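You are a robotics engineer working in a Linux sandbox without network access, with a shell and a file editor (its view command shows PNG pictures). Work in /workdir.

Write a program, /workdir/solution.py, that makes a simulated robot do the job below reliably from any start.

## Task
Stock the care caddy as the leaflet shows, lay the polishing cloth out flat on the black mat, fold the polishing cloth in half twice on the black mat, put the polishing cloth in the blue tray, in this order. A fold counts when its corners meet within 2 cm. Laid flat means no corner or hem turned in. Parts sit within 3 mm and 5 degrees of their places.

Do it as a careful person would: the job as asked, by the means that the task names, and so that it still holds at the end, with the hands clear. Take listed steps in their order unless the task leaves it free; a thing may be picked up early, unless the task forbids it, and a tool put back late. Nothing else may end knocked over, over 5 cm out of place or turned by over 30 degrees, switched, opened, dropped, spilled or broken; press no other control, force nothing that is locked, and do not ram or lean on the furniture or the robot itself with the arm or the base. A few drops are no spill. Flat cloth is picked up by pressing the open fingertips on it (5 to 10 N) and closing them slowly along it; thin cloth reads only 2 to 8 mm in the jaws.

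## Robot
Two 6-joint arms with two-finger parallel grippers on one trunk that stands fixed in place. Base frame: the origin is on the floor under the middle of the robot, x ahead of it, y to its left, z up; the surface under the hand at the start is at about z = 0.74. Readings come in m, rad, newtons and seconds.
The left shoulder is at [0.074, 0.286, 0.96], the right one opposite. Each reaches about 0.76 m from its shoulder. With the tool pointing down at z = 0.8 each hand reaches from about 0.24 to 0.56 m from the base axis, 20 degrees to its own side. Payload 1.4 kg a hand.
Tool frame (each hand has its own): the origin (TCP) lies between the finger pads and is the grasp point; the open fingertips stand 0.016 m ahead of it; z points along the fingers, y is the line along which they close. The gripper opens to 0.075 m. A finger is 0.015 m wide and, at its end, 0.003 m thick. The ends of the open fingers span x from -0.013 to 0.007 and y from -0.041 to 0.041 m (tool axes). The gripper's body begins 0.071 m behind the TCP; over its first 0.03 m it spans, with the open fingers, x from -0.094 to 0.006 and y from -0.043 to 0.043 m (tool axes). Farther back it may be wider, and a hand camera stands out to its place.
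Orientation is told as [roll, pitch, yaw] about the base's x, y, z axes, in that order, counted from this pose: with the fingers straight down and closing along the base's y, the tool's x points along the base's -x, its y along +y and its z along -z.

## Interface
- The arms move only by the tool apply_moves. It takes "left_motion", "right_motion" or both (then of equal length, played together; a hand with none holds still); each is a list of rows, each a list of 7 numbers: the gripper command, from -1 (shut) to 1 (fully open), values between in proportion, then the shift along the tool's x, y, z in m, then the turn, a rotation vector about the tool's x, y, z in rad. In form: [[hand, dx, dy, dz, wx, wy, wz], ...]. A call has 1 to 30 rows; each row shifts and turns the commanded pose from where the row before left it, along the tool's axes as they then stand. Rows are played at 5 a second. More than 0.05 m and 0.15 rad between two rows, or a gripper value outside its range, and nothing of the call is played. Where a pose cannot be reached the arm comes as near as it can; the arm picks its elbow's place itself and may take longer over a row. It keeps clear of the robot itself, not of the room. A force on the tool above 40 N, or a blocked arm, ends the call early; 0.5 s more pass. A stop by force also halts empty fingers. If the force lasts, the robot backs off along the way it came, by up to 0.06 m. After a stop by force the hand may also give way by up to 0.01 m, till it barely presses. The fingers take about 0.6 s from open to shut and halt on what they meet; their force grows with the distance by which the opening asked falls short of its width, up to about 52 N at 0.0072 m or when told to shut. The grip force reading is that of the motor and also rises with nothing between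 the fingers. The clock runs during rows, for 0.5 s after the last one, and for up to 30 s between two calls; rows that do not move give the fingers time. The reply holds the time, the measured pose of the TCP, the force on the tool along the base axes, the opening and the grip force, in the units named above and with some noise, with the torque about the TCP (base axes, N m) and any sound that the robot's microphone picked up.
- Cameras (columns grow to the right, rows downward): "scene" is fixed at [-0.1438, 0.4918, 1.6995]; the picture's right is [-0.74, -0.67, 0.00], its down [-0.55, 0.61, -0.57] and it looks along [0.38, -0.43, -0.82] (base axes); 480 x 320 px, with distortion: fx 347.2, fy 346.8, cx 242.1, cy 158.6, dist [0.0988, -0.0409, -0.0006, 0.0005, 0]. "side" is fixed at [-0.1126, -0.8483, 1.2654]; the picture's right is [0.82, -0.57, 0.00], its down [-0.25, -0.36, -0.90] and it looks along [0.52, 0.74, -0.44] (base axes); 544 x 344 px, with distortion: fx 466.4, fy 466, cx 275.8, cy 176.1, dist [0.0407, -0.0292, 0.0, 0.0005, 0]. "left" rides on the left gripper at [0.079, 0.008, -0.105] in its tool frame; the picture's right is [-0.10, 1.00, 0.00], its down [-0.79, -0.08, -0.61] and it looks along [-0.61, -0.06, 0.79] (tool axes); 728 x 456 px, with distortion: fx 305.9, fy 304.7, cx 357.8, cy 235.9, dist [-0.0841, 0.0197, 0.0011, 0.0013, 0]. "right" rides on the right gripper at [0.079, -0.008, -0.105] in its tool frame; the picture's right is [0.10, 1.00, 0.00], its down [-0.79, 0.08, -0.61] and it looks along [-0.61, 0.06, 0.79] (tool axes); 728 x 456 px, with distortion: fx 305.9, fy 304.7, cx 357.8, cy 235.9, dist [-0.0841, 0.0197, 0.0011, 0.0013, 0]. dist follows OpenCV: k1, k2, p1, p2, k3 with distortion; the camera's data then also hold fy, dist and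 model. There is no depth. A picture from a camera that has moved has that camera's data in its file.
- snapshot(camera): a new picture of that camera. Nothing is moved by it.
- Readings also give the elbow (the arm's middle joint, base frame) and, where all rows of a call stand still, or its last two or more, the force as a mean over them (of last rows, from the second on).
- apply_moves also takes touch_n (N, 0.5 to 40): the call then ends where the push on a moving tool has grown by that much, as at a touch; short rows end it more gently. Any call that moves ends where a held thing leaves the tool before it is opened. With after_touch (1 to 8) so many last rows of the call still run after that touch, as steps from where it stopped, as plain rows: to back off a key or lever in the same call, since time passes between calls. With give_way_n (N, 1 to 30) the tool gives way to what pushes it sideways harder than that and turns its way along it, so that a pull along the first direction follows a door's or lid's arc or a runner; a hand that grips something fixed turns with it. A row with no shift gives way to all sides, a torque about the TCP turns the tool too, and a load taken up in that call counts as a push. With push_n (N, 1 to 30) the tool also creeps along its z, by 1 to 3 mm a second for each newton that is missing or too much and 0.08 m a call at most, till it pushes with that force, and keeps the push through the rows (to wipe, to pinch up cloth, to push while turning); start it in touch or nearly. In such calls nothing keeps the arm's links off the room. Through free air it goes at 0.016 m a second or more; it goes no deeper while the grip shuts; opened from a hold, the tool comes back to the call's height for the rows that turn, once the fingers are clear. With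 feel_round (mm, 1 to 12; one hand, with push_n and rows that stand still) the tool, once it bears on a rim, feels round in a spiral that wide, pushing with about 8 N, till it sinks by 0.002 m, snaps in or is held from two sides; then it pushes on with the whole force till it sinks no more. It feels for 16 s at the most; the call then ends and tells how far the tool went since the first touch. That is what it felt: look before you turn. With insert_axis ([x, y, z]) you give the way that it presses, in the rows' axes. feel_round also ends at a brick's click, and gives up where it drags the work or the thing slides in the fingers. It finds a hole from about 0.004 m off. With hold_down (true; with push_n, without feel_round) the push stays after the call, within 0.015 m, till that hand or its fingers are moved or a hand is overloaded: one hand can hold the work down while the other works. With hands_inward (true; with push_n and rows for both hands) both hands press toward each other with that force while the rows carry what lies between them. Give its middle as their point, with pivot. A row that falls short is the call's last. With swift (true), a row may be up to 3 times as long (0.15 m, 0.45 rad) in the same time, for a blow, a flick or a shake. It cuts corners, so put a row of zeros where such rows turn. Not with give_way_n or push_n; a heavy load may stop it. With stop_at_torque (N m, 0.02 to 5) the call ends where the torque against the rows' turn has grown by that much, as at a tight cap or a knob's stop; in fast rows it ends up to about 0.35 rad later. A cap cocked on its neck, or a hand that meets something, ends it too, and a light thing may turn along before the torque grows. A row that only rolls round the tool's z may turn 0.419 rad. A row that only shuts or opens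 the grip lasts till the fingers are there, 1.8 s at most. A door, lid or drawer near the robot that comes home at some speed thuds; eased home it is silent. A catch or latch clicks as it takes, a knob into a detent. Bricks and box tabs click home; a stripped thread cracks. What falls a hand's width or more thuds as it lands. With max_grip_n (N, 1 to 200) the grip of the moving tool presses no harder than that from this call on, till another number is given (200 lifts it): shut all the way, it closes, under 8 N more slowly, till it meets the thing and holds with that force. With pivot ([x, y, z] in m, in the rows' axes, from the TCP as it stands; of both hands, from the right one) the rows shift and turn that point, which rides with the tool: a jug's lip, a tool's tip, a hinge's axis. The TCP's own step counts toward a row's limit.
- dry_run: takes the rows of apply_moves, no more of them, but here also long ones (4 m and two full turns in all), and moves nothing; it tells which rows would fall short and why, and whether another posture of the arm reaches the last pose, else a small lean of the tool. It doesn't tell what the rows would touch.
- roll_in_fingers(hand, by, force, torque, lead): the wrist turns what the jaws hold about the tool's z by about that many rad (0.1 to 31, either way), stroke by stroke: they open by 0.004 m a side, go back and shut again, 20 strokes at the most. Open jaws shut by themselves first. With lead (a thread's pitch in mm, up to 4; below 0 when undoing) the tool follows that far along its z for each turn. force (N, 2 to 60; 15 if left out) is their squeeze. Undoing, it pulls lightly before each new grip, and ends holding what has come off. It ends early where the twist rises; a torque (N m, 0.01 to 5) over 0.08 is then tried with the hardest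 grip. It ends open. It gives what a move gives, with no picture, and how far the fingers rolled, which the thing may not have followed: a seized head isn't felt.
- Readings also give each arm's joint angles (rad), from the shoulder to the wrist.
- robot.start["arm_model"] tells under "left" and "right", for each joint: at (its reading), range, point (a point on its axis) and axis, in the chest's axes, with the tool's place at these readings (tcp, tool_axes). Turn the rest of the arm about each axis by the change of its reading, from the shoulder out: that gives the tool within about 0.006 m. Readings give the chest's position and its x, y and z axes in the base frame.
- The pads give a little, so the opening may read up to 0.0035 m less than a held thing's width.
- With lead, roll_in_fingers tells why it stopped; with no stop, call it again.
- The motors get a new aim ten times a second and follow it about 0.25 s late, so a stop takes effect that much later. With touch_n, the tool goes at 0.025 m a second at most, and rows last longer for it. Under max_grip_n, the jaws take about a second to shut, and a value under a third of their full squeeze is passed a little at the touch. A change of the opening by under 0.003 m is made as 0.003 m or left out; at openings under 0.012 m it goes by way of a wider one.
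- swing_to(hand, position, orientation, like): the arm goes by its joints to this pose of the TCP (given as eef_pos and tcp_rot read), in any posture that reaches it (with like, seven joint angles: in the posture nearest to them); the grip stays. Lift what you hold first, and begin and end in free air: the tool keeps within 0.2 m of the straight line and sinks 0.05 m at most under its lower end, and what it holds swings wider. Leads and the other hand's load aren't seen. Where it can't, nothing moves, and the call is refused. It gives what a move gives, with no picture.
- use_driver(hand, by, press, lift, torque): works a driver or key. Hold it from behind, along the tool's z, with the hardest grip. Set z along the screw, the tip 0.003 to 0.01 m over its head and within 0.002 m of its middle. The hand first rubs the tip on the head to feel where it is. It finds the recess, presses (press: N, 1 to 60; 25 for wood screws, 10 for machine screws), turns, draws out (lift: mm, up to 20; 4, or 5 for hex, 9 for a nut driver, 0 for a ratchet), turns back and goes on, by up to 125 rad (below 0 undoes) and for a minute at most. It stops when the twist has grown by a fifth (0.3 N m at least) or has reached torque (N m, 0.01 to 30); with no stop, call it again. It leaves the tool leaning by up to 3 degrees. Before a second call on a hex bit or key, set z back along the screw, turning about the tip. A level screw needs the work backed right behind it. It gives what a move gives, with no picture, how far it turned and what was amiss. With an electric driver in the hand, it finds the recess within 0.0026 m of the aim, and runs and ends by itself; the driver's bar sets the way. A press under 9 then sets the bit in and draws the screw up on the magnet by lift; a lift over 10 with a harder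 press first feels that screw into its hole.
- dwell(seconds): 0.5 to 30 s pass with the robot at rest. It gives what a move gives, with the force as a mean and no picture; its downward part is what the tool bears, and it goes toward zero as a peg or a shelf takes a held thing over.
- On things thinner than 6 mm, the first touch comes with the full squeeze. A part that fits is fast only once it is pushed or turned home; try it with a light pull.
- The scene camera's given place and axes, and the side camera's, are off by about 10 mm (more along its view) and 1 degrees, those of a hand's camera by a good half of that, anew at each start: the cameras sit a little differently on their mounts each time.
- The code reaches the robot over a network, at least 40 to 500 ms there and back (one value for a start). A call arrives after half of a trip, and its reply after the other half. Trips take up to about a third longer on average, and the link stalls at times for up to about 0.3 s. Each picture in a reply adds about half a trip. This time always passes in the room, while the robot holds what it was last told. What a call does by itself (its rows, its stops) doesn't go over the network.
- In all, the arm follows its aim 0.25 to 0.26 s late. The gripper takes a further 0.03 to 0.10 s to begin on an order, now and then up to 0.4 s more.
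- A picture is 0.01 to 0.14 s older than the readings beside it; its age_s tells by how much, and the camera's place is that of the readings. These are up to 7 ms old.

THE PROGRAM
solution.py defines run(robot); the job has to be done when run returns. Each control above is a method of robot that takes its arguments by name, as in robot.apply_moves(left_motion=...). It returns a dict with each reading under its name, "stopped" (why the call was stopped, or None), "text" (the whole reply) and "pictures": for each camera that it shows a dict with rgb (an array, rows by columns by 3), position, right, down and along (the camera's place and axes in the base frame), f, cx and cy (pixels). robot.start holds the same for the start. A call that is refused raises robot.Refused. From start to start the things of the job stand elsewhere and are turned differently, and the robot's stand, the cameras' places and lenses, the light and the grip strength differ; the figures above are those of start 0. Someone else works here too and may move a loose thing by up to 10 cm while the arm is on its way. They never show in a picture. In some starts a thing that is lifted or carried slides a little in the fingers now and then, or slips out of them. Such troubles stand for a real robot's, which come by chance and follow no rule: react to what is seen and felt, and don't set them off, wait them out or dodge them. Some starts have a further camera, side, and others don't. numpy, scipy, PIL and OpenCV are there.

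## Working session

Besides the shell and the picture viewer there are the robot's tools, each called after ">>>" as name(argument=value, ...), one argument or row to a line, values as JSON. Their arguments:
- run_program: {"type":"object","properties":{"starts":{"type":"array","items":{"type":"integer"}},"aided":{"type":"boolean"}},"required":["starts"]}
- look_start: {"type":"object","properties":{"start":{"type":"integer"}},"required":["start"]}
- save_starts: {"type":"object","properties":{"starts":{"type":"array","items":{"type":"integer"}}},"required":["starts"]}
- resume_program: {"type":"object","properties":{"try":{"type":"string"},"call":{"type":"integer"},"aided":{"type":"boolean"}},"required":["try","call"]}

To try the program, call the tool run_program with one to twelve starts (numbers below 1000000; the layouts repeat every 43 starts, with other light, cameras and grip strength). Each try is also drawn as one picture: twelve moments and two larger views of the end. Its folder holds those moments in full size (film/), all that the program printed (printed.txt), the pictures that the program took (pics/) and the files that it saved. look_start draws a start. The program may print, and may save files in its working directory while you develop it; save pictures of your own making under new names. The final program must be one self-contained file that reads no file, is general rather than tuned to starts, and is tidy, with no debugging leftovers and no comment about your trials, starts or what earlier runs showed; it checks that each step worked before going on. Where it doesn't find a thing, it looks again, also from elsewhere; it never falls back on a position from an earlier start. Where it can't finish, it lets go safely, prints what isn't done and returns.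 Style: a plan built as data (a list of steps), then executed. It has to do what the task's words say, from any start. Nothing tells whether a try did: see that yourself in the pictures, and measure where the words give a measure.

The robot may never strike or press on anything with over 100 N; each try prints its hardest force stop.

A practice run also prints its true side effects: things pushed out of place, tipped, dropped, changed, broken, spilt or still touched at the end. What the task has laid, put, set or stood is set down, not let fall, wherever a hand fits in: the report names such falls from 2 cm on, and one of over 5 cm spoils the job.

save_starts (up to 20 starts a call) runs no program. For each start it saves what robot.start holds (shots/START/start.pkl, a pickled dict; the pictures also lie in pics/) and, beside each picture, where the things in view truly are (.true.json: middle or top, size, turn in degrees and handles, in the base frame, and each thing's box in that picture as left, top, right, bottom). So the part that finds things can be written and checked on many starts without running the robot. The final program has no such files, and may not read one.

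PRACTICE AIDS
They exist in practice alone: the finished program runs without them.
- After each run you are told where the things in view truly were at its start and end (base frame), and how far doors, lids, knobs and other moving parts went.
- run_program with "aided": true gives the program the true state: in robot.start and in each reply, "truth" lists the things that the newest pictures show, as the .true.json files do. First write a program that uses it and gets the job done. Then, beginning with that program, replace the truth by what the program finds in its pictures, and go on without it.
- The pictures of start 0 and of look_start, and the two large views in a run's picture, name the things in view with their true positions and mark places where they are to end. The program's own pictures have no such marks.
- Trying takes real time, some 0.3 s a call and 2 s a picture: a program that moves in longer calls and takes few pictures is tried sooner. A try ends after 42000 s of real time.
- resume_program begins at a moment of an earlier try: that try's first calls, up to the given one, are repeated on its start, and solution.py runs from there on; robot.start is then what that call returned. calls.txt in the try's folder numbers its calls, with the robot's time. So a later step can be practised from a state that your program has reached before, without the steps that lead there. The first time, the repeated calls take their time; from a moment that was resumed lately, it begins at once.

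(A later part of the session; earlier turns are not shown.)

```bash
cd /workdir; cat src/m_plan.py; cat src/h_cloth_hands.py
```

```text
def always():
    return True


@dataclasses.dataclass
class Step:
    """A step of the job. Each try does the first of its actions whose condition holds, and then looks."""

    name: str
    actions: list
    done: Callable
    tries: int
    look: Callable = always
    put_down: Callable = always
    fall_back: "Step" = None


def make_plan(cell):
    stocking, cloth = Stocking(cell), Folding(cell)
    flat = Step("lay the polishing cloth out flat on the black mat", [(always, cloth.spread)],
                cloth.is_flat, 32, cloth.find, cloth.put_down)
    return [
        Step("find the black mat, the care caddy and the blue tray", [(always, cell.survey)], lambda: cell.caddy is not None, 2),
        *[Step(f"stand the {part.name} in its hole in the care caddy", [(always, partial(stocking.stock, part))],
               partial(stocking.has_stocked, part), 9, put_down=stocking.put_down) for part in PARTS],
        Step("find the polishing cloth", [(always, cloth.find)], lambda: cloth.quad is not None, 2),
        flat,
        Step("fold the polishing cloth in half", [(cloth.is_flat, cloth.fold_once)],
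             cloth.is_halved, 2, cloth.find, cloth.put_down, flat),
        Step("fold the polishing cloth in half again", [(cloth.is_halved, cloth.fold_again)],
             cloth.is_quartered, 4, cloth.find, cloth.put_down, flat),
        Step("put the polishing cloth in the blue tray", [(cloth.is_over_tray, cloth.centre_in_tray), (cloth.is_bundle, cloth.put_away)],
             cloth.is_in_tray, 4, cloth.find_in_tray, cloth.put_down, flat),
        Step("draw the hands clear", [(always, cell.withdraw)], cell.is_withdrawn, 2),
    ]


def carry_out(step, mishaps):
    """Tries a step till it is seen to be done; true if it is."""
    for _ in range(step.tries):
        action = next((action for applies, action in step.actions if applies()), None)
        if step.done() or action is None:
            break
        begin(step)
        try:
            action()
        except mishaps as mishap:
            print(f"{step.name}: {mishap}")
            say('MISHAP', mishap, short_trace() if not isinstance(mishap, Trouble) else '')
            step.put_down()
        tag('over')
        step.look()
        after(step)
    return step.done()


def run(robot):
    cell = Cell(robot)
    plan, mishaps = make_plan(cell), (Trouble, robot.Refused, ValueError, IndexError)
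    index, fresh_starts = first_step(plan), 8
    try:
        while index < len(plan):
            step = plan[index]
            if carry_out(step, mishaps):
                index += 1
            elif step.fall_back and fresh_starts:
                index, fresh_starts = plan.index(step.fall_back), fresh_starts - 1
                say('FALL BACK')
            else:
                raise Trouble("a step could not be finished")
    except mishaps as mishap:
        print(f"Stopped, since {mishap}. Not done: " + "; ".join(step.name for step in plan[index:-1]))
        say('STOPPED', mishap, short_trace())
        with contextlib.suppress(*mishaps):
            plan[index].put_down()
            cell.withdraw()


class Grasp:
    """A place to pinch the cloth, the way into the cloth from there, and the tip that it was measured from."""

    def __init__(self, point, inward, tip=None):
        self.point, self.inward, self.tip = np.array(point, float), inward, tip


class Track:
    """One hand's way with the cloth: its poses from the pinch on, and how far it turns on the way."""

    def __init__(self, side, grasp, cost, poses, turn=0.0):
        self.side, self.grasp, self.cost, self.poses, self.turn = side, grasp, cost, poses, turn
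        self.bulk = None

    def inward(self):
        return rot(self.turn * UP) @ self.grasp.inward


class ClothHands:
    """Finding the cloth, and pinching, sliding and releasing it."""

    WIDTH, FORCE, DEPTH = 0.045, 7.0, 0.026

    def __init__(self, cell):
        self.cell, self.hands = cell, cell.hands
        self.seen = self.quad = None

    @property
    def middle(self):
        return at_height(self.cell.mat.place, MAT_Z)

    def on_ground(self, point):
        return at_height(point, self.cell.ground(point))

    def footprint(self, views, centre, half, step=0.001):
        things, walls = [[thing for name, thing in self.cell.room.things.items() if name in names] for names in ([*HOLES, "caddy"], ["leaflet"])]
        return Footprint(views, centre, half, self.cell.ground(centre) + 0.003, things, step, walls)

    def close_up(self, side, centre, half=0.1):
        return self.footprint([self.cell.look(side)], centre, half)

    @staticmethod
    def tip_in(cloth, near, outward, within=0.045):
        tip = cloth.outermost(near, outward, within)
        if tip is None:
            raise Hindered("the cloth is not where it was seen")
        return tip

    def view_of_mat(self, side):
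        """A picture, set right by the mat's edges where it shows them."""
        view, mat = self.cell.look(side), self.cell.mat
        cloth = ndimage.binary_dilation(view.cached(clothiness) > 0.7, iterations=6)
        seen = sight(view, mat, mat.place, (10, 5, 3), [0.008] * 3 + [0.015] * 3, cloth)
        if seen and seen[2] > 0.6:
            view.pose = view.tool @ nudge(seen[0]) @ view.mount
        return view

    def look_round(self, centre, views):
        """The cloth near this point, from as many more pictures as it takes to see all its edge."""
        side = "left" if centre[1] > self.middle[1] else "right"
        for back, yaw in [(0.16, -0.35), (0.13, 0.45), (0.05, -1.1), (0.05, 1.1)]:
            views = views + [self.cell.look_at(side, centre, back, 0.22, yaw)]
            cloth = self.footprint(views, centre, 0.26)
            if len(views) > 1 and cloth.free.all():
                break
        return cloth

    def find(self):
        """Looks for the cloth on the mat, and round the mat if it is not there."""
        cell, (x, y, _) = self.cell, self.middle
        with contextlib.suppress(Hindered):
            cell.travel({side: cell.stance(side, [max(x - 0.06, 0.27), y + hand.sign * 0.21, 1.06], -hand.sign * 0.9)
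                         for side, hand in self.hands.items()}, dict.fromkeys(SIDES, OPEN_WIDTH), rest=1)
        views = [self.view_of_mat(side) for side in SIDES]
        rough = self.footprint(views, self.middle, 0.56, 0.004)
        places = [rough.middle] * bool(rough.area > 0.006) + list(self.middle + [[0.12, 0.36, 0], [-0.1, 0.36, 0], [0, -0.3, 0], [-0.15, 0, 0]])
        for place in places:
            on_mat = cell.ground(place) == MAT_Z
            self.seen = self.footprint(views, place, 0.28)
            if not (on_mat and self.seen.area > 0.006 and self.seen.free.all()):
                self.seen = self.look_round(place, views * on_mat)
            if self.seen.area > 0.006:
                self.quad = Quad(self.seen)
                return
        raise Trouble("the polishing cloth was not found")

    def on_mat(self):
        return bool(np.all(np.abs(apply(inverse(level_frame(self.cell.mat.place)), self.seen.outline)[:, :2]) < MAT_HALF))

    def holds(self, side):
        return self.hands[side].grip < -0.9 and 0.0005 < self.hands[side].width < 0.03

    def on_table(self, side, points, yaws, width):
        """For each yaw, the least lean (nan if there is none) at which both fingertips can stand on this point, or on each of several."""
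        leans, fitting = np.radians([0, 8, 16, -8, 24, 32, -16, 40]), True
        for point in np.atleast_2d(points):
            poses = with_tips_at(point, tool_axes(np.asarray(yaws, float)[:, None], leans))
            beyond = shifted(poses, 0.025 * UP + 0.012 * level(self.cell.radial(side, point)))
            fitting &= (self.cell.room_at(side, poses, width + 0.005) > 0.002) & (self.cell.room_at(side, beyond, width) > 0.002)
        return np.where(fitting.any(axis=1), leans[fitting.argmax(axis=1)], np.nan)

    def options(self, side, points, ridge, width=WIDTH):
        """Ways to set the fingers on these points, as (cost, yaw, lean); best with the ridge between them along that heading."""
        radial = self.cell.radial(side, np.atleast_2d(points)[0])
        yaws = radial + wrap(ridge - radial + np.radians(np.arange(0, 360, 15)))
        return sorted((0.5 * abs(wrap(yaw - ridge, math.pi)) + 0.8 * abs(lean) + 0.1 * abs(yaw - radial), yaw, lean)
                      for yaw, lean in zip(yaws, self.on_table(side, points, yaws, width)) if np.isfinite(lean))

    def along(self, side, stations, yaw, lean, turn):
        """Poses through stations (point, share of the turn done); the last stands on the table. None if out of reach."""
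        poses = []
        for point, share in stations[:-1]:
            poses.append(self.cell.leaning(side, point, tool_axes(yaw + share * turn, lean * max(0.0, 1 - 2 * share))))
            if poses[-1] is None:
                return None
        end = stations[-1][0]
        last = self.on_table(side, end, [yaw + turn], 0.03)[0]
        if np.isfinite(last):
            return poses + [with_tips_at(end, tool_axes(yaw + turn, last))]
        last = self.cell.leaning(side, end + 0.008 * UP, tool_axes(yaw + turn), width=0.03)
        return None if last is None else poses + [last]

    def track(self, side, grasp, option, stations, turn=0.0):
        cost, yaw, lean = option
        poses = self.along(side, stations, yaw, lean, turn) if stations else []
        if poses is None:
            return None
        poses = [with_tips_at(grasp.point, tool_axes(yaw, lean))] + poses
        return Track(side, grasp, cost + 0.8 * math.acos(min(1.0, -poses[-1][2, 2])) + 3 * abs(poses[-1][2, 1]), poses, turn)

    def teams(self, tracks, count=3):
        """The cheapest few choices (cost, a track for each hand that has any) in which the arms keep clear of each other."""
        waiting = {side: [Track(side, None, 0.0, [self.cell.home(side)])] for side in SIDES if side not in tracks}
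        pairs = itertools.product(*[filter(None, {**tracks, **waiting}[side]) for side in SIDES])
        found = []
        for pair in sorted(pairs, key=lambda pair: pair[0].cost + pair[1].cost):
            for track in pair:
                track.bulk = track.bulk or self.cell.bulk_at(track.side, track.poses, self.WIDTH)
            if between(pair[0].bulk, pair[1].bulk).min() > 0.012:
                found.append((pair[0].cost + pair[1].cost, [track for track in pair if track.grasp]))
                if len(found) == count:
                    break
        return found

    def pick(self, teams, width=WIDTH):
        """The cheapest of these teams that the robot itself lets through."""
        for _, team in sorted(teams, key=lambda team: team[0])[:8]:
            closer = {track.side: [0, -0.015 * self.hands[track.side].sign * (len(team) - 1), 0] for track in team}
            if self.cell.can({track.side: [shifted(track.poses[0], closer[track.side])] + track.poses for track in team}, width):
                return team
        raise Hindered("the hands cannot get at the cloth there")

    def hover(self, poses, width, height=0.065):
        """Brings the fingers over these poses at that width; a hand with none goes home."""
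        cell = self.cell
        goals = {side: cell.above(side, poses[side], height) if side in poses else cell.home(side) for side in SIDES}
        cell.travel(goals, dict.fromkeys(poses, width), rest=1)

    def approach(self, poses):
        """Brings the fingertips exactly over these poses, close above the cloth."""
        self.cell.move({side: [raised(pose, 0.018), raised(pose, 0.009)] for side, pose in poses.items()}, speed=0.12, rest=1)
        self.cell.rig.trim(list(poses))

    def bear(self, poses, force):
        """Leans on both fingertips alike, with about this force."""
        for _ in range(2):
            goals = {}
            for side, pose in poses.items():
                hand, now = self.hands[side], self.cell.pose(side)
                over = hand.force[2] - force
                turn = rot((rotvec(pose[:3, :3] @ now[:3, :3].T) @ now[:3, 0]) * now[:3, 0])
                goals[side] = with_tips_at(tips_of(hand.goal) + np.clip(over / (1200 if over > 0 else 450), -0.012, 0.012) * UP, turn @ hand.goal[:3, :3])
            self.cell.rig.go(goals, rest=1)

    def touch(self, poses, force):
        """Lets the shut fingertips creep down at these poses till they bear on the cloth."""
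        self.approach(poses)
        self.cell.move({side: raised(pose, 0.002) for side, pose in poses.items()}, speed=0.12)
        self.cell.rig.play({side: [(self.hands[side].goal, -1.0)] * 4 for side in poses}, push_n=force)

    def gather(self, poses, width, lift):
        """Closes the pressed fingers slowly along the cloth, and lifts them from these poses. Returns the hands that hold it."""
        cell, hands = self.cell, {side: self.hands[side] for side in poses}
        grips = [grip_for(w) for w in np.linspace(width, 0.006, round(width / 0.009))] + [-1.0]
        for _ in range(2):
            if not cell.rig.play({side: [(hand.goal, grip) for grip in grips if grip <= max(hand.grip, -1.0)] for side, hand in hands.items()}):
                break
        cell.move({side: raised(pose, lift) if lift < 0.02 else cell.above(side, pose, lift) for side, pose in poses.items()}, dict.fromkeys(poses, -1.0), speed=0.12, persist=True)
        return [side for side in poses if self.holds(side)]

    def press(self, poses, force):
        self.approach(poses)
        self.cell.move(poses, speed=0.12, rest=2)
        self.bear(poses, force)

    def pinch(self, poses, width=WIDTH, force=FORCE, lift=0.04):
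        """Presses the open fingertips on the cloth, closes them and lifts a little. Returns the hands that hold it."""
        self.press(poses, force)
        return self.gather(poses, width, lift)

    def carry(self, ways, speed=0.13):
        """Takes the hands through these poses, and on past any that they cannot quite reach."""
        while self.cell.move(ways, speed=speed, persist=True) and self.cell.rig.legs_left:
            ways = {side: way[-self.cell.rig.legs_left:] for side, way in ways.items()}

    def lower(self, sides):
        """Brings those of these hands that hold the cloth in the air over the mat, and down."""
        cell, ways = self.cell, {}
        for side in sides:
            point = cell.tips(side)
            if self.holds(side) and point[2] > MAT_Z + 0.03:
                spot = np.clip(point, np.maximum(self.middle - 0.16, [0.3, -1, 0]), self.middle + 0.16)
                ways[side] = [cell.stance(side, at_height(spot, z), heading(cell.pose(side)[:3, 1]) - math.pi / 2) for z in (point[2], MAT_Z + 0.008)]
        if ways:
            self.carry(ways)

    def lift_off(self, sides):
        self.cell.move({side: self.cell.above(side, self.cell.pose(side), 0.06) for side in sides}, persist=True)

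    def let_go(self, inwards, width=WIDTH, wipe=0.0):
        """Opens the fingers on the table, the inner one staying where it is; wipes outward by so much, and lifts them."""
        cell, paths = self.cell, {}
        self.lower(inwards)
        for side, inward in inwards.items():
            closing = cell.pose(side)[:3, 1] * [1, 1, 0]
            away = -width / 2 * (closing @ inward) * closing
            paths[side] = [(shifted(self.hands[side].goal, share * away), grip_for(share * width)) for share in (0.25, 0.5, 0.75, 1, 1)]
        if cell.rig.play(paths):
            cell.set_grips(dict.fromkeys(inwards, grip_for(width)), 3)
        if wipe:
            cell.shift({side: 0.006 * UP - wipe * inward for side, inward in inwards.items()}, speed=0.06)
        self.lift_off(inwards)

    def put_down(self):
        """Lowers whatever the hands hold to the mat, and opens them."""
        holding = [side for side in SIDES if self.holds(side)]
        if holding:
            self.let_go(dict.fromkeys(holding, np.zeros(3)))

    def strokes(self, side, start, end, yaw=None):
        """Tracks on which the shut fingertips slide along the table from start to end, best at this yaw."""
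        return [Track(side, Grasp(start, unit(start - end)), cost, [with_tips_at(point, tool_axes(yaw, lean)) for point in (start, end)])
                for cost, yaw, lean in self.options(side, [start, end], self.cell.radial(side, start) if yaw is None else yaw, 0.01)[:9]]

    def slide(self, team, force=4.0):
        """Presses the shut fingertips on the cloth and draws it along their tracks."""
        self.hover({track.side: track.poses[0] for track in team}, 0.0, 0.035)
        self.touch({track.side: track.poses[0] for track in team}, force)
        self.cell.shift({track.side: (track.poses[1] - track.poses[0])[:3, 3] for track in team}, speed=0.06, push_n=force)
        self.lift_off([track.side for track in team])

    def drag(self, sides, start, by):
        """One of these hands draws the cloth along from a point."""
        start = at_height(start, MAT_Z)
        self.slide(self.pick([team for side in sides for team in self.teams({side: self.strokes(side, start, start + by)})], 0.0))
```

```bash
cd /workdir; cat dev/resume.txt | cut -c1-200 | tail -90; ls dev
```

```text
074 055_start31 168 look('F');f2(h);look('G')
075 055_start10 102 look('F');f3(h)
076 055_start9 158 look('F');f3(h)
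077 055_start31 168 look('F');f3(h)
078 055_start10 102 look('F');f4(h)
079 055_start31 168 look('F');f4(h,drag=45)
080 055_start10 102 look('F');f5(h)
081 055_start31 168 look('F');f5(h,drag=40,e=7)
082 055_start10 102 look('F');f5(h,stops=(112,76))
083 055_start10 102 look('F');f6(h);look('G')
084 055_start31 168 look('F');f6(h,drag=30,e=7);look('G')
085 055_start9 158 look('F');f6(h);look('G')
086 055_start10 102 look('F');f7(h,ROLL(100));look('G')
087 055_start31 168 look('F');f7(h,ROLL(100));look('G')
088 055_start31 168 look('F');f8(h);look('G')
089 055_start9 158 look('F');f8(h);look('G')
090 055_start31 168 look('F');f8(h);look('G')
091 055_start9 158 look('F');f8(h);look('G')
092 055_start31 168 look('F');f9(h,e=3);look('G')
093 055_start9 158 look('F');f9(h,e=4);look('G')
094 055_start9 158 look('F');f10(h,e=4);look('G')
095 055_start10 102 look('F');f10(h,e=4);look('G')
096 055_start31 168 look('F');e1(h,[(0,10,60,12),(-85,18,60,12),(85,7,45,2)]);look('F')
097 055_start10 102 look('F');e1(h,[(0,18,50,10),(-85,7,60,2),(85,7,45,14)]);look('F')
098 055_start31 168 look('F');f11(h,e=4);look('G')
099 055_start9 158 look('F');f11(h,e=4);look('G')
100 055_start10 102 look('F');f11(h,e=4,W1=36);look('G')
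101 055_start31 168 look('F');e2(h,[(0,10,55,14,25),(-85,10,55,14,25),(85,15,55,14,25)]);look('F')
102 055_start10 102 look('F');e2(h,[(0,10,55,16,-25),(-85,10,55,16,-25),(85,10,55,16,25)]);look('F')
103 055_start9 158 look('F');e2(h,[(0,10,55,18,25),(-85,10,55,18,-25),(85,10,55,18,0)]);look('F')
104 055_start31 148 look();upto(10);plan[9].__dict__.update(tries=1,fall_back=None);plan[8].__dict__.update(fall_back=None);8
105 104_start31 171 look('G');h.fold_again();look('G')
106 055_start9 141 look();upto(10);plan[9].__dict__.update(tries=1,fall_back=None);plan[8].__dict__.update(fall_back=None);8
107 055_start10 83 look();upto(10);plan[9].__dict__.update(tries=1,fall_back=None);plan[8].__dict__.update(fall_back=None);8
108 055_start10 83 look();g1(h,55,(0.41,-0.075));look('F');g2(h);look('G')
109 055_start9 141 look();g1(h,55,(0.39,-0.075));look('F');g2(h);look('G')
110 107_start10 106 look('F');s1(h);look('G')
111 107_start10 106 look('F');s1(h,1);look('G')
112 104_start31 171 look('F');s1(h,-1,yn=45);look('G')
113 107_start10 106 look('F');s2(h,1);look('G')
114 104_start31 171 look('F');s2(h,-1);look('G')
115 107_start10 106 look('F');s3(h,1,lays=(P1,P2,P3));look('G')
116 104_start31 171 look('F');s3(h,-1,lays=(P1,P2,P3));look('G')
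117 104_start31 171 look('F');iron(h);look('F');s3(h,-1,lays=(P2,));look('G')
118 cloth
119 118_start4 258 look('F');p1(h);look('G')
120 118_start4 258 look('F');p1(h,W=70,W2=30);look('G')
121 118_start4 258 look('F');p1(h,W=55,W2=16);look('G')
122 118_start4 258 look('F');p1(h,W=70,W2=30);look('G')
123 118_start4 258 look('F');p1(h,-1,W=74,W2=30,inset=8,roll=63,depth=15);look('G')
124 118_start4 258 look('F');p1(h,W=70,W2=30,aside=-16);look('G')
125 118_start4 258 look('F');p1(h,W=70,W2=30,aside=-5,high=0.6,lead=35);look('G')
126 118_start4 258 look('F');p1(h,W=70,W2=30,twist=35,lead=25);look('G')
127 118_start4 258 look('F');p2(h);look('G')
128 118_start4 258 look('F');p2(h,W=48,edge=4,aside=8,high=0.8,zs=10);look('G')
129 118_start4 258 look('F');p3(h);look('F');p3(h,roll=24,Wi=52,depth=8);look('F')
130 118_start5 123 look();place(h);look();f1(h);look('F')
131 118_start5 123 look();r1(h);look('F')
132 118_start5 123 look();hump1(h,'left',2,3,45,0);hump1(h,'right',1,0,60,0);hump1(h,'left',3,0,55,14);hump1(h,'right',0,3,70,22);look('F')
133 118_start5 123 look();edge1(h,3,32);edge1(h,0,25);edge1(h,2,19);edge1(h,1,13);look('F')
134 118_start5 123 look();m1(h,32,stops=(2,3,4,5,6,7,8,9));look('F')
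135 118_start5 123 look();knob(STOPS=[4,5,6,7]);h.fold_once();look('F');h.fold_again();look('G');h.put_away();look('T')
136 135_start5 155 look('F');h.fold_again();look('G');h.put_away();look('T')
137 135_start5 155 look('F');knob(BESIDE=0.045,SHRINK=0.002);h.fold_again();look('G')
138 135_start5 155 look('F');knob(BESIDE=0.048,SHRINK=0.004,KEEP=0.5);h.fold_again();look('G')
139 135_start5 155 look('F');knob(BESIDE=0.048,SHRINK=0.008,KEEP=1.0,HUMP_TO=0.024,DEEP=0.023,CLEAR=0.002,SHORT=0.028);h.fold_again();look('G')
140 135_start5 155 look('F');rockhump(h,'left');rockhump(h,'right',F=18.0)
141 135_start5 155 look('F');arch2(h);look('G')
142 135_start5 155 look('F');lift2(h);look('G')
143 135_start5 155 look('F');lift2(h);look('G')
144 135_start5 155 look('F');h.fold_again();look('G');h.put_away();look('T')
145 135_start5 155 look('F');h.fold_again();look('G');h.put_away();look('T')
146 135_start5 155 look('F');h.fold_again();look('G');h.put_away();look('T')
147 146_start5 175 again(h);look('G');h.put_away();look('T')
148 146_start5 175 again(h);look('G');h.put_away();look('T')
149 146_start5 175 again(h);look('G')
150 cloth
151 cloth
152 118_start5 123 look();knob(SPARE=0.005);h.fold_once();look('F');far1(h);look('F');far1(h,dy=50);look('F');far1(h,dy=-40,out=-3,W=40);look('F')
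153 118_start5 123 look();knob(WATCH=False);h.fold_once();knob(WATCH=True);look('F');sweep(h);nearp(h);checkpoint(c,h);lay2(h,stops=(3,6));look('G')
154 153_start5 146 look('F');sweep(h,ll=35);nearp(h);checkpoint(c,h);lay2(h,stops=(3,6));look('G')
155 153_start5 146 look('F');sweep(h,ll=32);nearp(h);checkpoint(c,h);lay2(h,stops=(3,6));look('G')
156 118_start5 123 look();f1r(h);look('F');farp(h);strip(h);checkpoint(c,h);lay2(h,stops=(3,),rolls=(0,0),end=0.14);look('G')
157 153_start5 146 look('F');ruck(h);onruck(h);lay1(h,roll=0.4);look('G')
158 153_start5 146 look('F');farstrip(h);nearp(h,ry=0,rl=22,inset=10);checkpoint(c,h);lay2(h,stops=(3,),rolls=(0,0.2),end=0.14);look('G')
159 118_start5 123 look();knob(WATCH=False);h.fold_once();knob(WATCH=True);look('F');h.fold_again();look('G')
160 153_start5 146 look('F');h.fold_again();look('G')
161 153_start5 146 look('F');h.fold_again();look('G');h.put_away();look('T')
162 cloth
163 153_start5 146 look('F');h.fold_again();look('G')
ar.py
balls.npy
cal.pkl
cs.sh
fake.py
ff.py
fs.sh
g2.py
g3.py
gg.py
hh.py
hooks.py
jw.py
lg.sh
lib.py
ls.sh
mk.sh
off.py
ov.py
probe_data.pkl
reach.py
resume.txt
seq.py
sheet.py
st.py
strip.py
summ.py
summ2.py
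sv.py
t.py
t1.py
t2.py
t3.py
t4.py
t_arch.py
t_blunt.py
t_cal.py
t_cal2.py
t_data.py
t_drift.py
t_dry.py
t_end.py
t_f.py
t_f1.py
t_f2.py
t_face.py
t_face2.py
t_fix.py
t_free.py
t_holes.py
t_mid.py
t_mount.py
t_over.py
t_part.py
t_plan.py
t_probe.py
t_probe2.py
t_probe3.py
t_probe4.py
t_roll.py
t_seat.py
t_shape.py
t_sim.py
t_sur.py
t_tips.py
t_tr.py
t_tumble.py
t_turn.py
t_two.py
t_two2.py
t_two3.py
t_two4.py
t_two5.py
t_v.py
tips.pkl
tp.py
undefined.py
vv.py
x_a.py
x_c.py
x_calib.py
x_cloth1.py
x_cloth2.py
x_cloth3.py
x_cloth4.py
x_cloth5.py
x_common.py
x_dev.py
x_dry.py
x_e.py
x_f.py
x_fold1.py
x_fold2.py
x_fold3.py
x_fric.py
x_g.py
x_h.py
x_iron.py
x_k.py
x_late.py
x_lib.py
x_p.py
x_probe.py
x_q.py
x_r.py
x_run.py
x_s.py
x_sim.py
x_smoke.py
x_smoke2.py
x_stock.py
x_t.py
x_two.py
x_v.py
xs.py
zz.py
```

```bash
cd /workdir; cat dev/x_dev.py; cat dev/hooks.py; cat dev/x_late.py dev/x_h.py dev/x_v.py
```

```text
I = lambda v: str((np.array(v)*1000).round().astype(int).tolist()).replace(' ', '')
def corners(): return np.array(TR()['own_corners'])
def label(g):
    if not isinstance(g, Grasp) or not TR(): return g if not isinstance(g, Grasp) else '?'
    d = np.linalg.norm((corners() - g.tip)[:, :2], axis=1); return f"{np.argmin(d)}{'' if np.sort(d)[1] > 0.035 else '+'}" if d.min() < 0.022 else '-'
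def short_trace(): return ' | '.join(l.strip()[-70:] for l in traceback.format_exc().splitlines() if ('File' in l and 'solution' in l) or 'Error' in l)[-500:]
def state(h, t):
    if h.quad is None: return
    k = corners(); D = np.linalg.norm(k[:, None]-k[None], axis=2); f, q = h.seen, h.quad; more = ''
    if f.area > 0.06 or t[0] != 'S':
        ids = [int(np.argmin(np.linalg.norm(k-p, axis=1))) for p in q.corners]
        more = f"sides {I(q.sides)} fill {q.fill:.3f} dent {I(q.dent)} yaw {math.degrees(q.yaw):.0f} "
        if t[0] == 'S': more += f"off {I((q.middle-h.best_place())[:2])} miss {I(q.missing)} blunt {I(q.blunt)} true {I([(k[i]-p)@w for i, p, w in zip(ids, q.corners, q.inwards)])} z {I(k[ids, 2]-0.744)}"
        else: more += f"box {I(q.box)} mat {int(h.on_mat())} " + (f"at {I(k - np.r_[k.mean(0)[:2], MAT_Z])} MAX {D.max()*1000:.0f} xy {np.linalg.norm((k[:, None]-k[None])[..., :2], axis=2).max()*1000:.0f}" if D.max() < 0.12 else "MEET " + str({f'{i}{j}': int(D[i, j]*1000) for i in range(4) for j in range(i) if D[i, j] < 0.12}).replace(' ', '').replace("'", '') + f" z {I(k[:, 2] - MAT_Z)} xy {I((k - q.middle)[:, :2])}")
        if t[0] == 'T': more += f" tray {I(np.abs(h.in_tray_axes(f.outline)).max(0))} mid {I(h.in_tray_axes(f.middle))} top {TR()['top_z']}"
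    say('STATE', t, f"open {TR()['lies_open']} area {f.area:.4f}", more); checkpoint(h.cell, h)
def checkpoint(c, h=None):
    os.makedirs('ck', exist_ok=True)
    st = {k: v for k, v in c.rig.robot.start.items() if k != 'pictures'}
    if not os.path.exists('ck/start.pkl'): pickle.dump(dict(st, pictures={s: c.rig.robot.start['pictures'][s] for s in SIDES}), open('ck/start.pkl', 'wb'))
    more = dict(things={n: (type(t).__name__, t.__dict__) for n, t in c.room.things.items()}, tray=c.tray.place, caddy=c.caddy.place)
    if h is not None and hasattr(h, 'mem'): more['h'] = dict(mem=h.mem); more['quad'] = {k: v for k, v in h.quad.__dict__.items() if isinstance(v, (np.ndarray, float, int, list))}
    k = _STATE['stocking']; more['loose'] = [p.name for p in k.loose]; more['poses'] = {p.name: v for p, v in k.poses.items()}
    pickle.dump(dict(hands={s: {k: v for k, v in h.__dict__.items() if k != 'arm'} for s, h in c.hands.items()}, errors={s: a.errors for s, a in c.arms.items()},
                     sightings=pickle.dumps([]), mat=c.mat.place, truth=dict(_STATE['truth']), calls=_STATE['calls'], **more), open(f"ck/{_STATE['calls']}.pkl", 'wb'))
def parts_by_truth(c):
    for p in PARTS:
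        if TR(p.name): c.room.things[p.name] = p.post(standing(at_height(TR(p.name)['centre'], TR(p.name)['foot_top_z'][0])))
_KINDS = {'lay the': 'S', 'find the polishing': 'S', 'fold the polishing cloth in half again': 'G', 'fold the': 'F', 'put the': 'T'}
def kind(step): return next((v for k, v in _KINDS.items() if step.name.startswith(k)), None)
def begin(step):
    _STATE['n'] = _STATE.get('n', -1) + (kind(step) is not None); _STATE['label'] = f"{kind(step)}{_STATE['n']}" if kind(step) else ''
    tag(('over ' if step.name.startswith('find the pol') else 'do ') + _STATE['label'] if kind(step) else 'survey' if step.name.startswith('find') else 'stock')
def tag(t): _STATE['tag'] = 'over ' + _STATE['label'] if t == 'over' else t
def after(step):
    if kind(step) and TR(): state(_STATE['cloth'], _STATE['label'])
    elif not kind(step) and _STATE['cell'].caddy is not None: checkpoint(_STATE['cell'])
_WORDS = next((l.split()[1:] for l in open('/workdir/dev/resume.txt') if l.strip() and l.split()[0] == os.path.basename(os.getcwd())[:3]), [])
def first_step(plan):
    c, h, k = _STATE['cell'], plan[6].actions[0][1].__self__, plan[1].put_down.__self__; _STATE.update(cloth=h, stocking=k)
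    if _WORDS == ['cloth']:
        tag('survey'); c.survey(); parts_by_truth(c); return 6
    if not _WORDS: return 0
    d = pickle.load(open(f'/workdir/runs/{_WORDS[0]}/ck/{_WORDS[1]}.pkl', 'rb'))
    for s in SIDES: 'probe' in _WORDS[2] or c.hands[s].__dict__.update(d['hands'][s]); c.arms[s].errors = d['errors'][s]
    c.mat, c.tray, c.caddy = Mat(d['mat']), Tray(d['tray']), Caddy(d['caddy']); _STATE['truth'] = d['truth']; _STATE['calls'] = d['calls']
    for n, (cls, x) in d['things'].items(): t = globals()[cls].__new__(globals()[cls]); t.__dict__.update(x); c.room.things[n] = t
    h.__dict__.update(d.get('h', {}))
    if 'quad' in d: h.quad = Quad.__new__(Quad); h.quad.__dict__.update(d['quad'])
    if 'loose' in d: k.loose = [p for p in PARTS if p.name in d['loose']]; k.poses = {p: d['poses'][p.name] for p in PARTS if p.name in d['poses']}
    def look(t='S'): _STATE['label'] = t + 'r'; tag('over'); h.find_in_tray() if t == 'T' else h.find(); state(h, t + 'r'); tag('do')
    def upto(n): del plan[n:]
    for n in ' '.join(_WORDS[2:]).split(';'):
        try: result = eval(n, dict(globals(), c=c, h=h, k=k, look=look, plan=plan, upto=upto))
        except Exception: say('ERROR', short_trace()); result = None; break
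    return result if type(result) is int else len(plan)
def probe(h, places):
    c = h.cell; x, y, _ = h.middle
    c.travel({side: c.stance(side, [max(x - 0.06, 0.27), y + hand.sign * 0.21, 1.06], -hand.sign * 0.9) for side, hand in h.hands.items()}, dict.fromkeys(SIDES, OPEN_WIDTH), rest=1)
    class Done(Exception): pass
    def stop(poses, *a): raise Done(str({s: (round(math.degrees(heading(p[:3, 1]))) - 90, round(math.degrees(math.acos(-p[2, 2])))) for s, p in poses.items()}))
    h.hover = stop
    for dx, dy, yaw in places:
        q = h.quad = Quad.__new__(Quad); q.yaw = math.radians(yaw); q.middle = h.best_place() + [dx, dy, 0.003]
        q.corners = q.middle + 0.2 * level(q.yaw + np.radians([-135, -45, 45, 135]))
        try: h.fold_once()
        except Done as e: say('ok', dx, dy, yaw, e)
        except Hindered as e: say('no', dx, dy, yaw)
STOPS, BESIDE, SHRINK, SHORT, WATCH, DEEP, ROLL, MODE = [], 0.024, 0.012, 0.047, True, 0.022, 0.35, 'D'
def nearest_truth(p):
    if not TR(): return ''
    d = p - corners(); return [I(x) for x in d[np.argsort(np.linalg.norm(d, axis=1))[:2]]]
SPARE, XE = 0.0, 0.325
AT = 0.052
def span(h):
    if not TR(): return np.zeros(2)
    k = corners(); o = np.argsort(k[:, 1]); pairs = [(a, b) for a in sorted(o[:2]) for b in o[2:] if (a - b) % 2]
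    return np.array([apart(k[a], k[b]) for a, b in pairs][:2])
STRIP, INSIDE, NEAR, SLACK, RUN, FARLEAN, NEARLEAN = 0.012, 0.005, 0.011, 0.002, 0.18, 14, 0.22
HIGH, LAST, LEANS, INSET, UNDER, STROKE, BACK, WIPE = 1.0, 125, 0.9, 0.024, 0.032, 1.0, 0.016, (0.038, 0.055)
def stage(h, sides, name):
    if not TR() or not WATCH or (WATCH is not True and name not in WATCH): return
    t = _STATE.get('tag'); tag('st ' + name); [h.cell.look(s) for s in sides[:1]]; tag(t); k = corners(); o = np.mean([h.cell.tips(s) for s in sides], axis=0)
    say('   ST', name, *[f'{i}:' + I(k[i] - at_height(o, MAT_Z)) for i in range(4)], 'z', I(o[2] - MAT_Z), 'w', I([h.hands[s].width*10 for s in sides]), 'top', I(TR()['top_z'] - MAT_Z), 'F', h.hands[sides[0]].force.round(0), *(['true', I(_STATE['span'] - span(h))] if name in ('far', 'again') else []))
def knob(**k):
    for n, v in k.items(): setattr(Folding, n, v) if hasattr(Folding, n) else globals().update({n: v})
def pressed(h, pose, ahead):
    c = h.cell; _STATE['span'] = span(h)
    if TR() and WATCH: tag('st pressed'); say('   inside', I(10 * h.edge_beyond(apply(c.pose('left'), h.HEEL), ahead)), 'F', h.hands['left'].force.round(1), 'tilt', I(c.pose('left')[2, 1] - pose[2, 1])); tag('do'); _STATE['span'] = span(h)
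_run = run
def run(robot):
    robot = Spy(robot)
    if len(_WORDS) > 1: robot.start = pickle.load(open(f'/workdir/runs/{_WORDS[0]}/ck/start.pkl', 'rb'))
    try: _run(robot)
    except Exception: say('CRASH', short_trace())
    say('END')
def part_truth(part):
    t = TR(part.name)
    return [I((np.array(t['centre']) - TR('care caddy')['centre'])[:2] - HOLES[part.name][:2]), t['foot_top_z'], t['tilt']] if t else []

# ---------------- development hooks ----------------
import pickle, time, os, sys, traceback
np.set_printoptions(precision=3, suppress=True, linewidth=200)
_LOG = open('log.txt', 'w')
_STATE = dict(calls=0, truth={}, t0=time.time(), shots=0, t=0, label='G', was='')
def say(*a):
    print(f"[{_STATE['calls']} t{_STATE['t']} r{time.time()-_STATE['t0']:.0f}]", *a, file=_LOG, flush=True)
def TR(name='polishing cloth'):
    return _STATE['truth'].get(name)
class Spy:
    def __init__(self, robot):
        self._r = robot; self.start = robot.start; self.Refused = robot.Refused
        _STATE['truth'].update({t['name']: t for t in robot.start.get('truth', [])})
    def __getattr__(self, name):
        f = getattr(self._r, name)
        def call(**kw):
            r = f(**kw); _STATE['calls'] += 1; _STATE['t'] = r.get('t', _STATE['t'])
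            _STATE['truth'].update({t['name']: t for t in r.get('truth', [])})
            odd = {k: v for k, v in r.items() if k not in ('text', 'truth', 'pictures', 't', 'taken') and not k.startswith(('left_', 'right_', 'chest')) and 'joints allow' not in k and k != 'stops so far' and v is not None}
            if odd and name != 'dry_run': say('   note', name, {k: v for k, v in kw.items() if 'motion' not in k}, str(odd)[:330])
            if name == 'dry_run' and 'short' in r['text']: print(_STATE['calls'], 'DRY', {k: v for k, v in odd.items()}, file=_CALLS, flush=True)
            return r
        return call
    def __getstate__(self): return dict(start=self.start)
    def __setstate__(self, d): self.__dict__.update(d); self._r = None
_look = Cell.look
def _spy_look(self, side, *a, **k):
    v = _look(self, side, *a, **k); _STATE['shots'] += 1
    os.makedirs('views', exist_ok=True)
    v.name = f"{_STATE['calls']:03d}_{side}"
    d = {k: x for k, x in v.__dict__.items() if k not in ('images', 'hidden', 'rgb')}
    d['png'] = cv2.imencode('.png', v.rgb)[1]; d['hid'] = np.packbits(v.hidden); d['truth'] = dict(_STATE['truth']); d['tag'] = _STATE.get('tag')
    d['tools'] = {s: self.pose(s) for s in SIDES}; d['widths'] = {s: self.hands[s].width for s in SIDES}; d['mat'] = None if self.mat is None else self.mat.place
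    pickle.dump(d, open(f'views/{v.name}.pkl', 'wb'))
    return v
Cell.look = _spy_look
def tag(t): _STATE['tag'] = t
_CALLS = open('calls.log', 'w')
_take = Rig.take
def _spy_take(self, reply):
    r = _take(self, reply); c = _STATE.get('cell')
    if c: print(_STATE['calls'], _STATE['t'], sys._getframe(2).f_code.co_name, *[f"{s[0]} tips {((c.tips(s) - MAT_Z*UP)*1000).round().astype(int).tolist()} aim {((h.aim - h.pose)[:3, 3]*1000).round().astype(int).tolist()} F {h.force.round(1).tolist()} w {h.width*1000:.1f} tilt {c.pose(s)[2, 1]*1000:.0f} |".replace(', ', ',') for s, h in self.hands.items()], file=_CALLS, flush=True)
    return r
Rig.take = _spy_take
_cell = Cell.__init__
def _spy_cell(self, robot): _cell(self, robot); _STATE['cell'] = self
Cell.__init__ = _spy_cell
WATCH = ['far', 'again', 'lay3']
LIMIT = 6000
class Late(BaseException): pass
_begin = begin
def begin(step):
    if time.time() - _STATE['t0'] > LIMIT: say('LATE'); raise Late()
    _begin(step)
_run2 = _run
def _run(robot):
    try: _run2(robot)
    except Late: pass
class Late(BaseException): pass
_begin = begin
def begin(step):
    if time.time() - _STATE['t0'] > LIMIT: raise Late()
    _begin(step)
def once(step, action, mishaps):
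    begin(step)
    try: action()
    except mishaps as m: say('MISHAP', m, short_trace() if not isinstance(m, Trouble) else ''); step.put_down()
    tag('over'); step.look(); after(step)
def cycles(robot):
    cell = Cell(robot); plan, mishaps = make_plan(cell), (Trouble, robot.Refused, ValueError, IndexError)
    first_step(plan); h = _STATE['cloth']; start = int(os.getcwd().split('start')[-1])
    try:
        carry_out(plan[6], mishaps); n = 0
        while time.time() - _STATE['t0'] < AGAIN or n == 0:
            if not carry_out(plan[7], mishaps): break
            if not carry_out(plan[8], mishaps): say('F1 FAILED'); continue
            second(h, plan, mishaps, start, n); n += 1
    except Late: say('LATE')
_run = cycles
def second(h, plan, mishaps, start, n):
    knob(INSIDE=(0.005, 0.009)[(start + n) % 2], RUN=0.2); say('   INSIDE', INSIDE)
    once(plan[9], h.fold_again, mishaps)
    if h.is_halved(): once(plan[9], h.fold_again, mishaps)
    if h.is_bundle() and time.time() - _STATE['t0'] > AGAIN: say('   in tray', carry_out(plan[10], mishaps))
WATCH = ['far', 'again', 'pinched', 'lay3', 'lay9']
LIMIT, AGAIN = 3700, 2400
```

```bash
cd /workdir; for r in 096 097 101 102 103; do grep -hv "note" runs/${r}_*/log.txt | cut -c1-190 | head -14; echo; done; grep -n "def e2" -A16 dev/x_f.py | cut -c1-220
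```

```text
[171 t279.2 r6] STATE Fr open 0.5 area 0.0421 sides [144,292,144,289] fill 0.984 dent 1 yaw -3 box [146,293] mat 1 MEET {10:7,32:5}
[180 t293.6 r74]    E1 0 10 60 12 left lean 0.00 force 9.0 w 8.4 top in 41 bottom in 47
[192 t317.8 r210]    E1 -85 18 60 12 right lean 0.00 force 9.6 w 4.3 top in 19 bottom in 25
[202 t333.6 r292]    E1 85 7 45 2 left lean 0.00 force 1.5 w 8.4 top in 15 bottom in -2
[207 t340.2 r307] STATE Fr open 0.49 area 0.0400 sides [145,295,147,259] fill 0.920 dent 2 yaw -6 box [150,291] mat 1 MEET {10:16,32:9}
[207 t340.2 r307] END

[105 t163.9 r5] STATE Fr open 0.5 area 0.0425 sides [146,290,146,291] fill 0.972 dent 4 yaw -2 box [150,293] mat 1 MEET {21:1,30:17}
[115 t178.5 r68]    E1 0 18 50 10 right lean 0.00 force 16.4 w 3.3 top in 41 bottom in 40
[127 t193.8 r147]    E1 -85 7 60 2 right lean 0.00 force 5.9 w 3.6 top in 29 bottom in 37
[140 t210.1 r229]    E1 85 7 45 14 right lean 0.00 force 5.9 w 2.7 top in 2 bottom in 13
[145 t216.6 r242] STATE Fr open 0.49 area 0.0401 sides [148,295,141,262] fill 0.930 dent 3 yaw -3 box [148,291] mat 1 MEET {21:4,30:7}
[145 t216.6 r242] END

[171 t279.1 r6] STATE Fr open 0.5 area 0.0421 sides [144,292,144,289] fill 0.983 dent 1 yaw -3 box [146,293] mat 1 MEET {10:7,32:5}
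[182 t296.0 r80]    E2 0 10 55 14 left lean 25 force 8.0 off [5,-3,7] w 3.4 moved R [25,22] L [-19,-33]
[195 t316.6 r153]    E2 -85 10 55 14 right lean 25 force 11.2 off [12,7,6] w 3.6 moved R [33,21] L [3,3]
[208 t345.3 r309]    E2 85 15 55 14 left lean 25 force 13.0 off [26,-12,5] w 2.9 moved R [-14,-14] L [-26,-5]
[215 t354.1 r332] STATE Fr open 0.46 area 0.0382 sides [148,295,145,244] fill 0.843 dent 12 yaw -3 box [157,288] mat 1 MEET {10:22,32:5}
[215 t354.1 r332] END

[105 t163.8 r5] STATE Fr open 0.5 area 0.0425 sides [146,290,146,291] fill 0.972 dent 4 yaw -2 box [150,293] mat 1 MEET {21:1,30:17}
[114 t177.4 r71]    E2 0 10 55 16 right lean -25 force 9.1 off [0,1,6] w 9.7 moved R [34,34] L [-27,-26]
[125 t191.3 r152]    E2 -85 10 55 16 right lean -25 force 9.5 off [-1,-1,6] w 2.7 moved R [29,-9] L [6,7]
[136 t206.8 r231]    E2 85 10 55 16 right lean 25 force 10.3 off [12,10,6] w 3.4 moved R [1,5] L [-29,-22]
[141 t213.4 r261] STATE Fr open 0.45 area 0.0373 sides [148,269,145,246] fill 0.901 dent 7 yaw -0 box [154,268] mat 1 MEET {21:18,30:18}
[141 t213.4 r261] END

[161 t260.3 r6] STATE Fr open 0.5 area 0.0434 sides [146,293,149,289] fill 0.985 dent 1 yaw -0 box [150,294] mat 1 MEET {21:7,30:16}
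[161 t260.3 r6]    no 0 25
[170 t276.0 r72]    E2 -85 10 55 18 right lean -25 force 8.6 off [1,0,8] w 8.9 moved R [26,44] L [-18,-18]
[181 t292.8 r162]    E2 85 10 55 18 right lean 0 force 7.4 off [-1,2,7] w 8.9 moved R [-6,-20] L [-18,-25]
[186 t301.1 r185] STATE Fr open 0.48 area 0.0413 sides [145,296,146,271] fill 0.954 dent 3 yaw -0 box [148,291] mat 1 MEET {21:4,30:13}
[186 t301.1 r185] END
```

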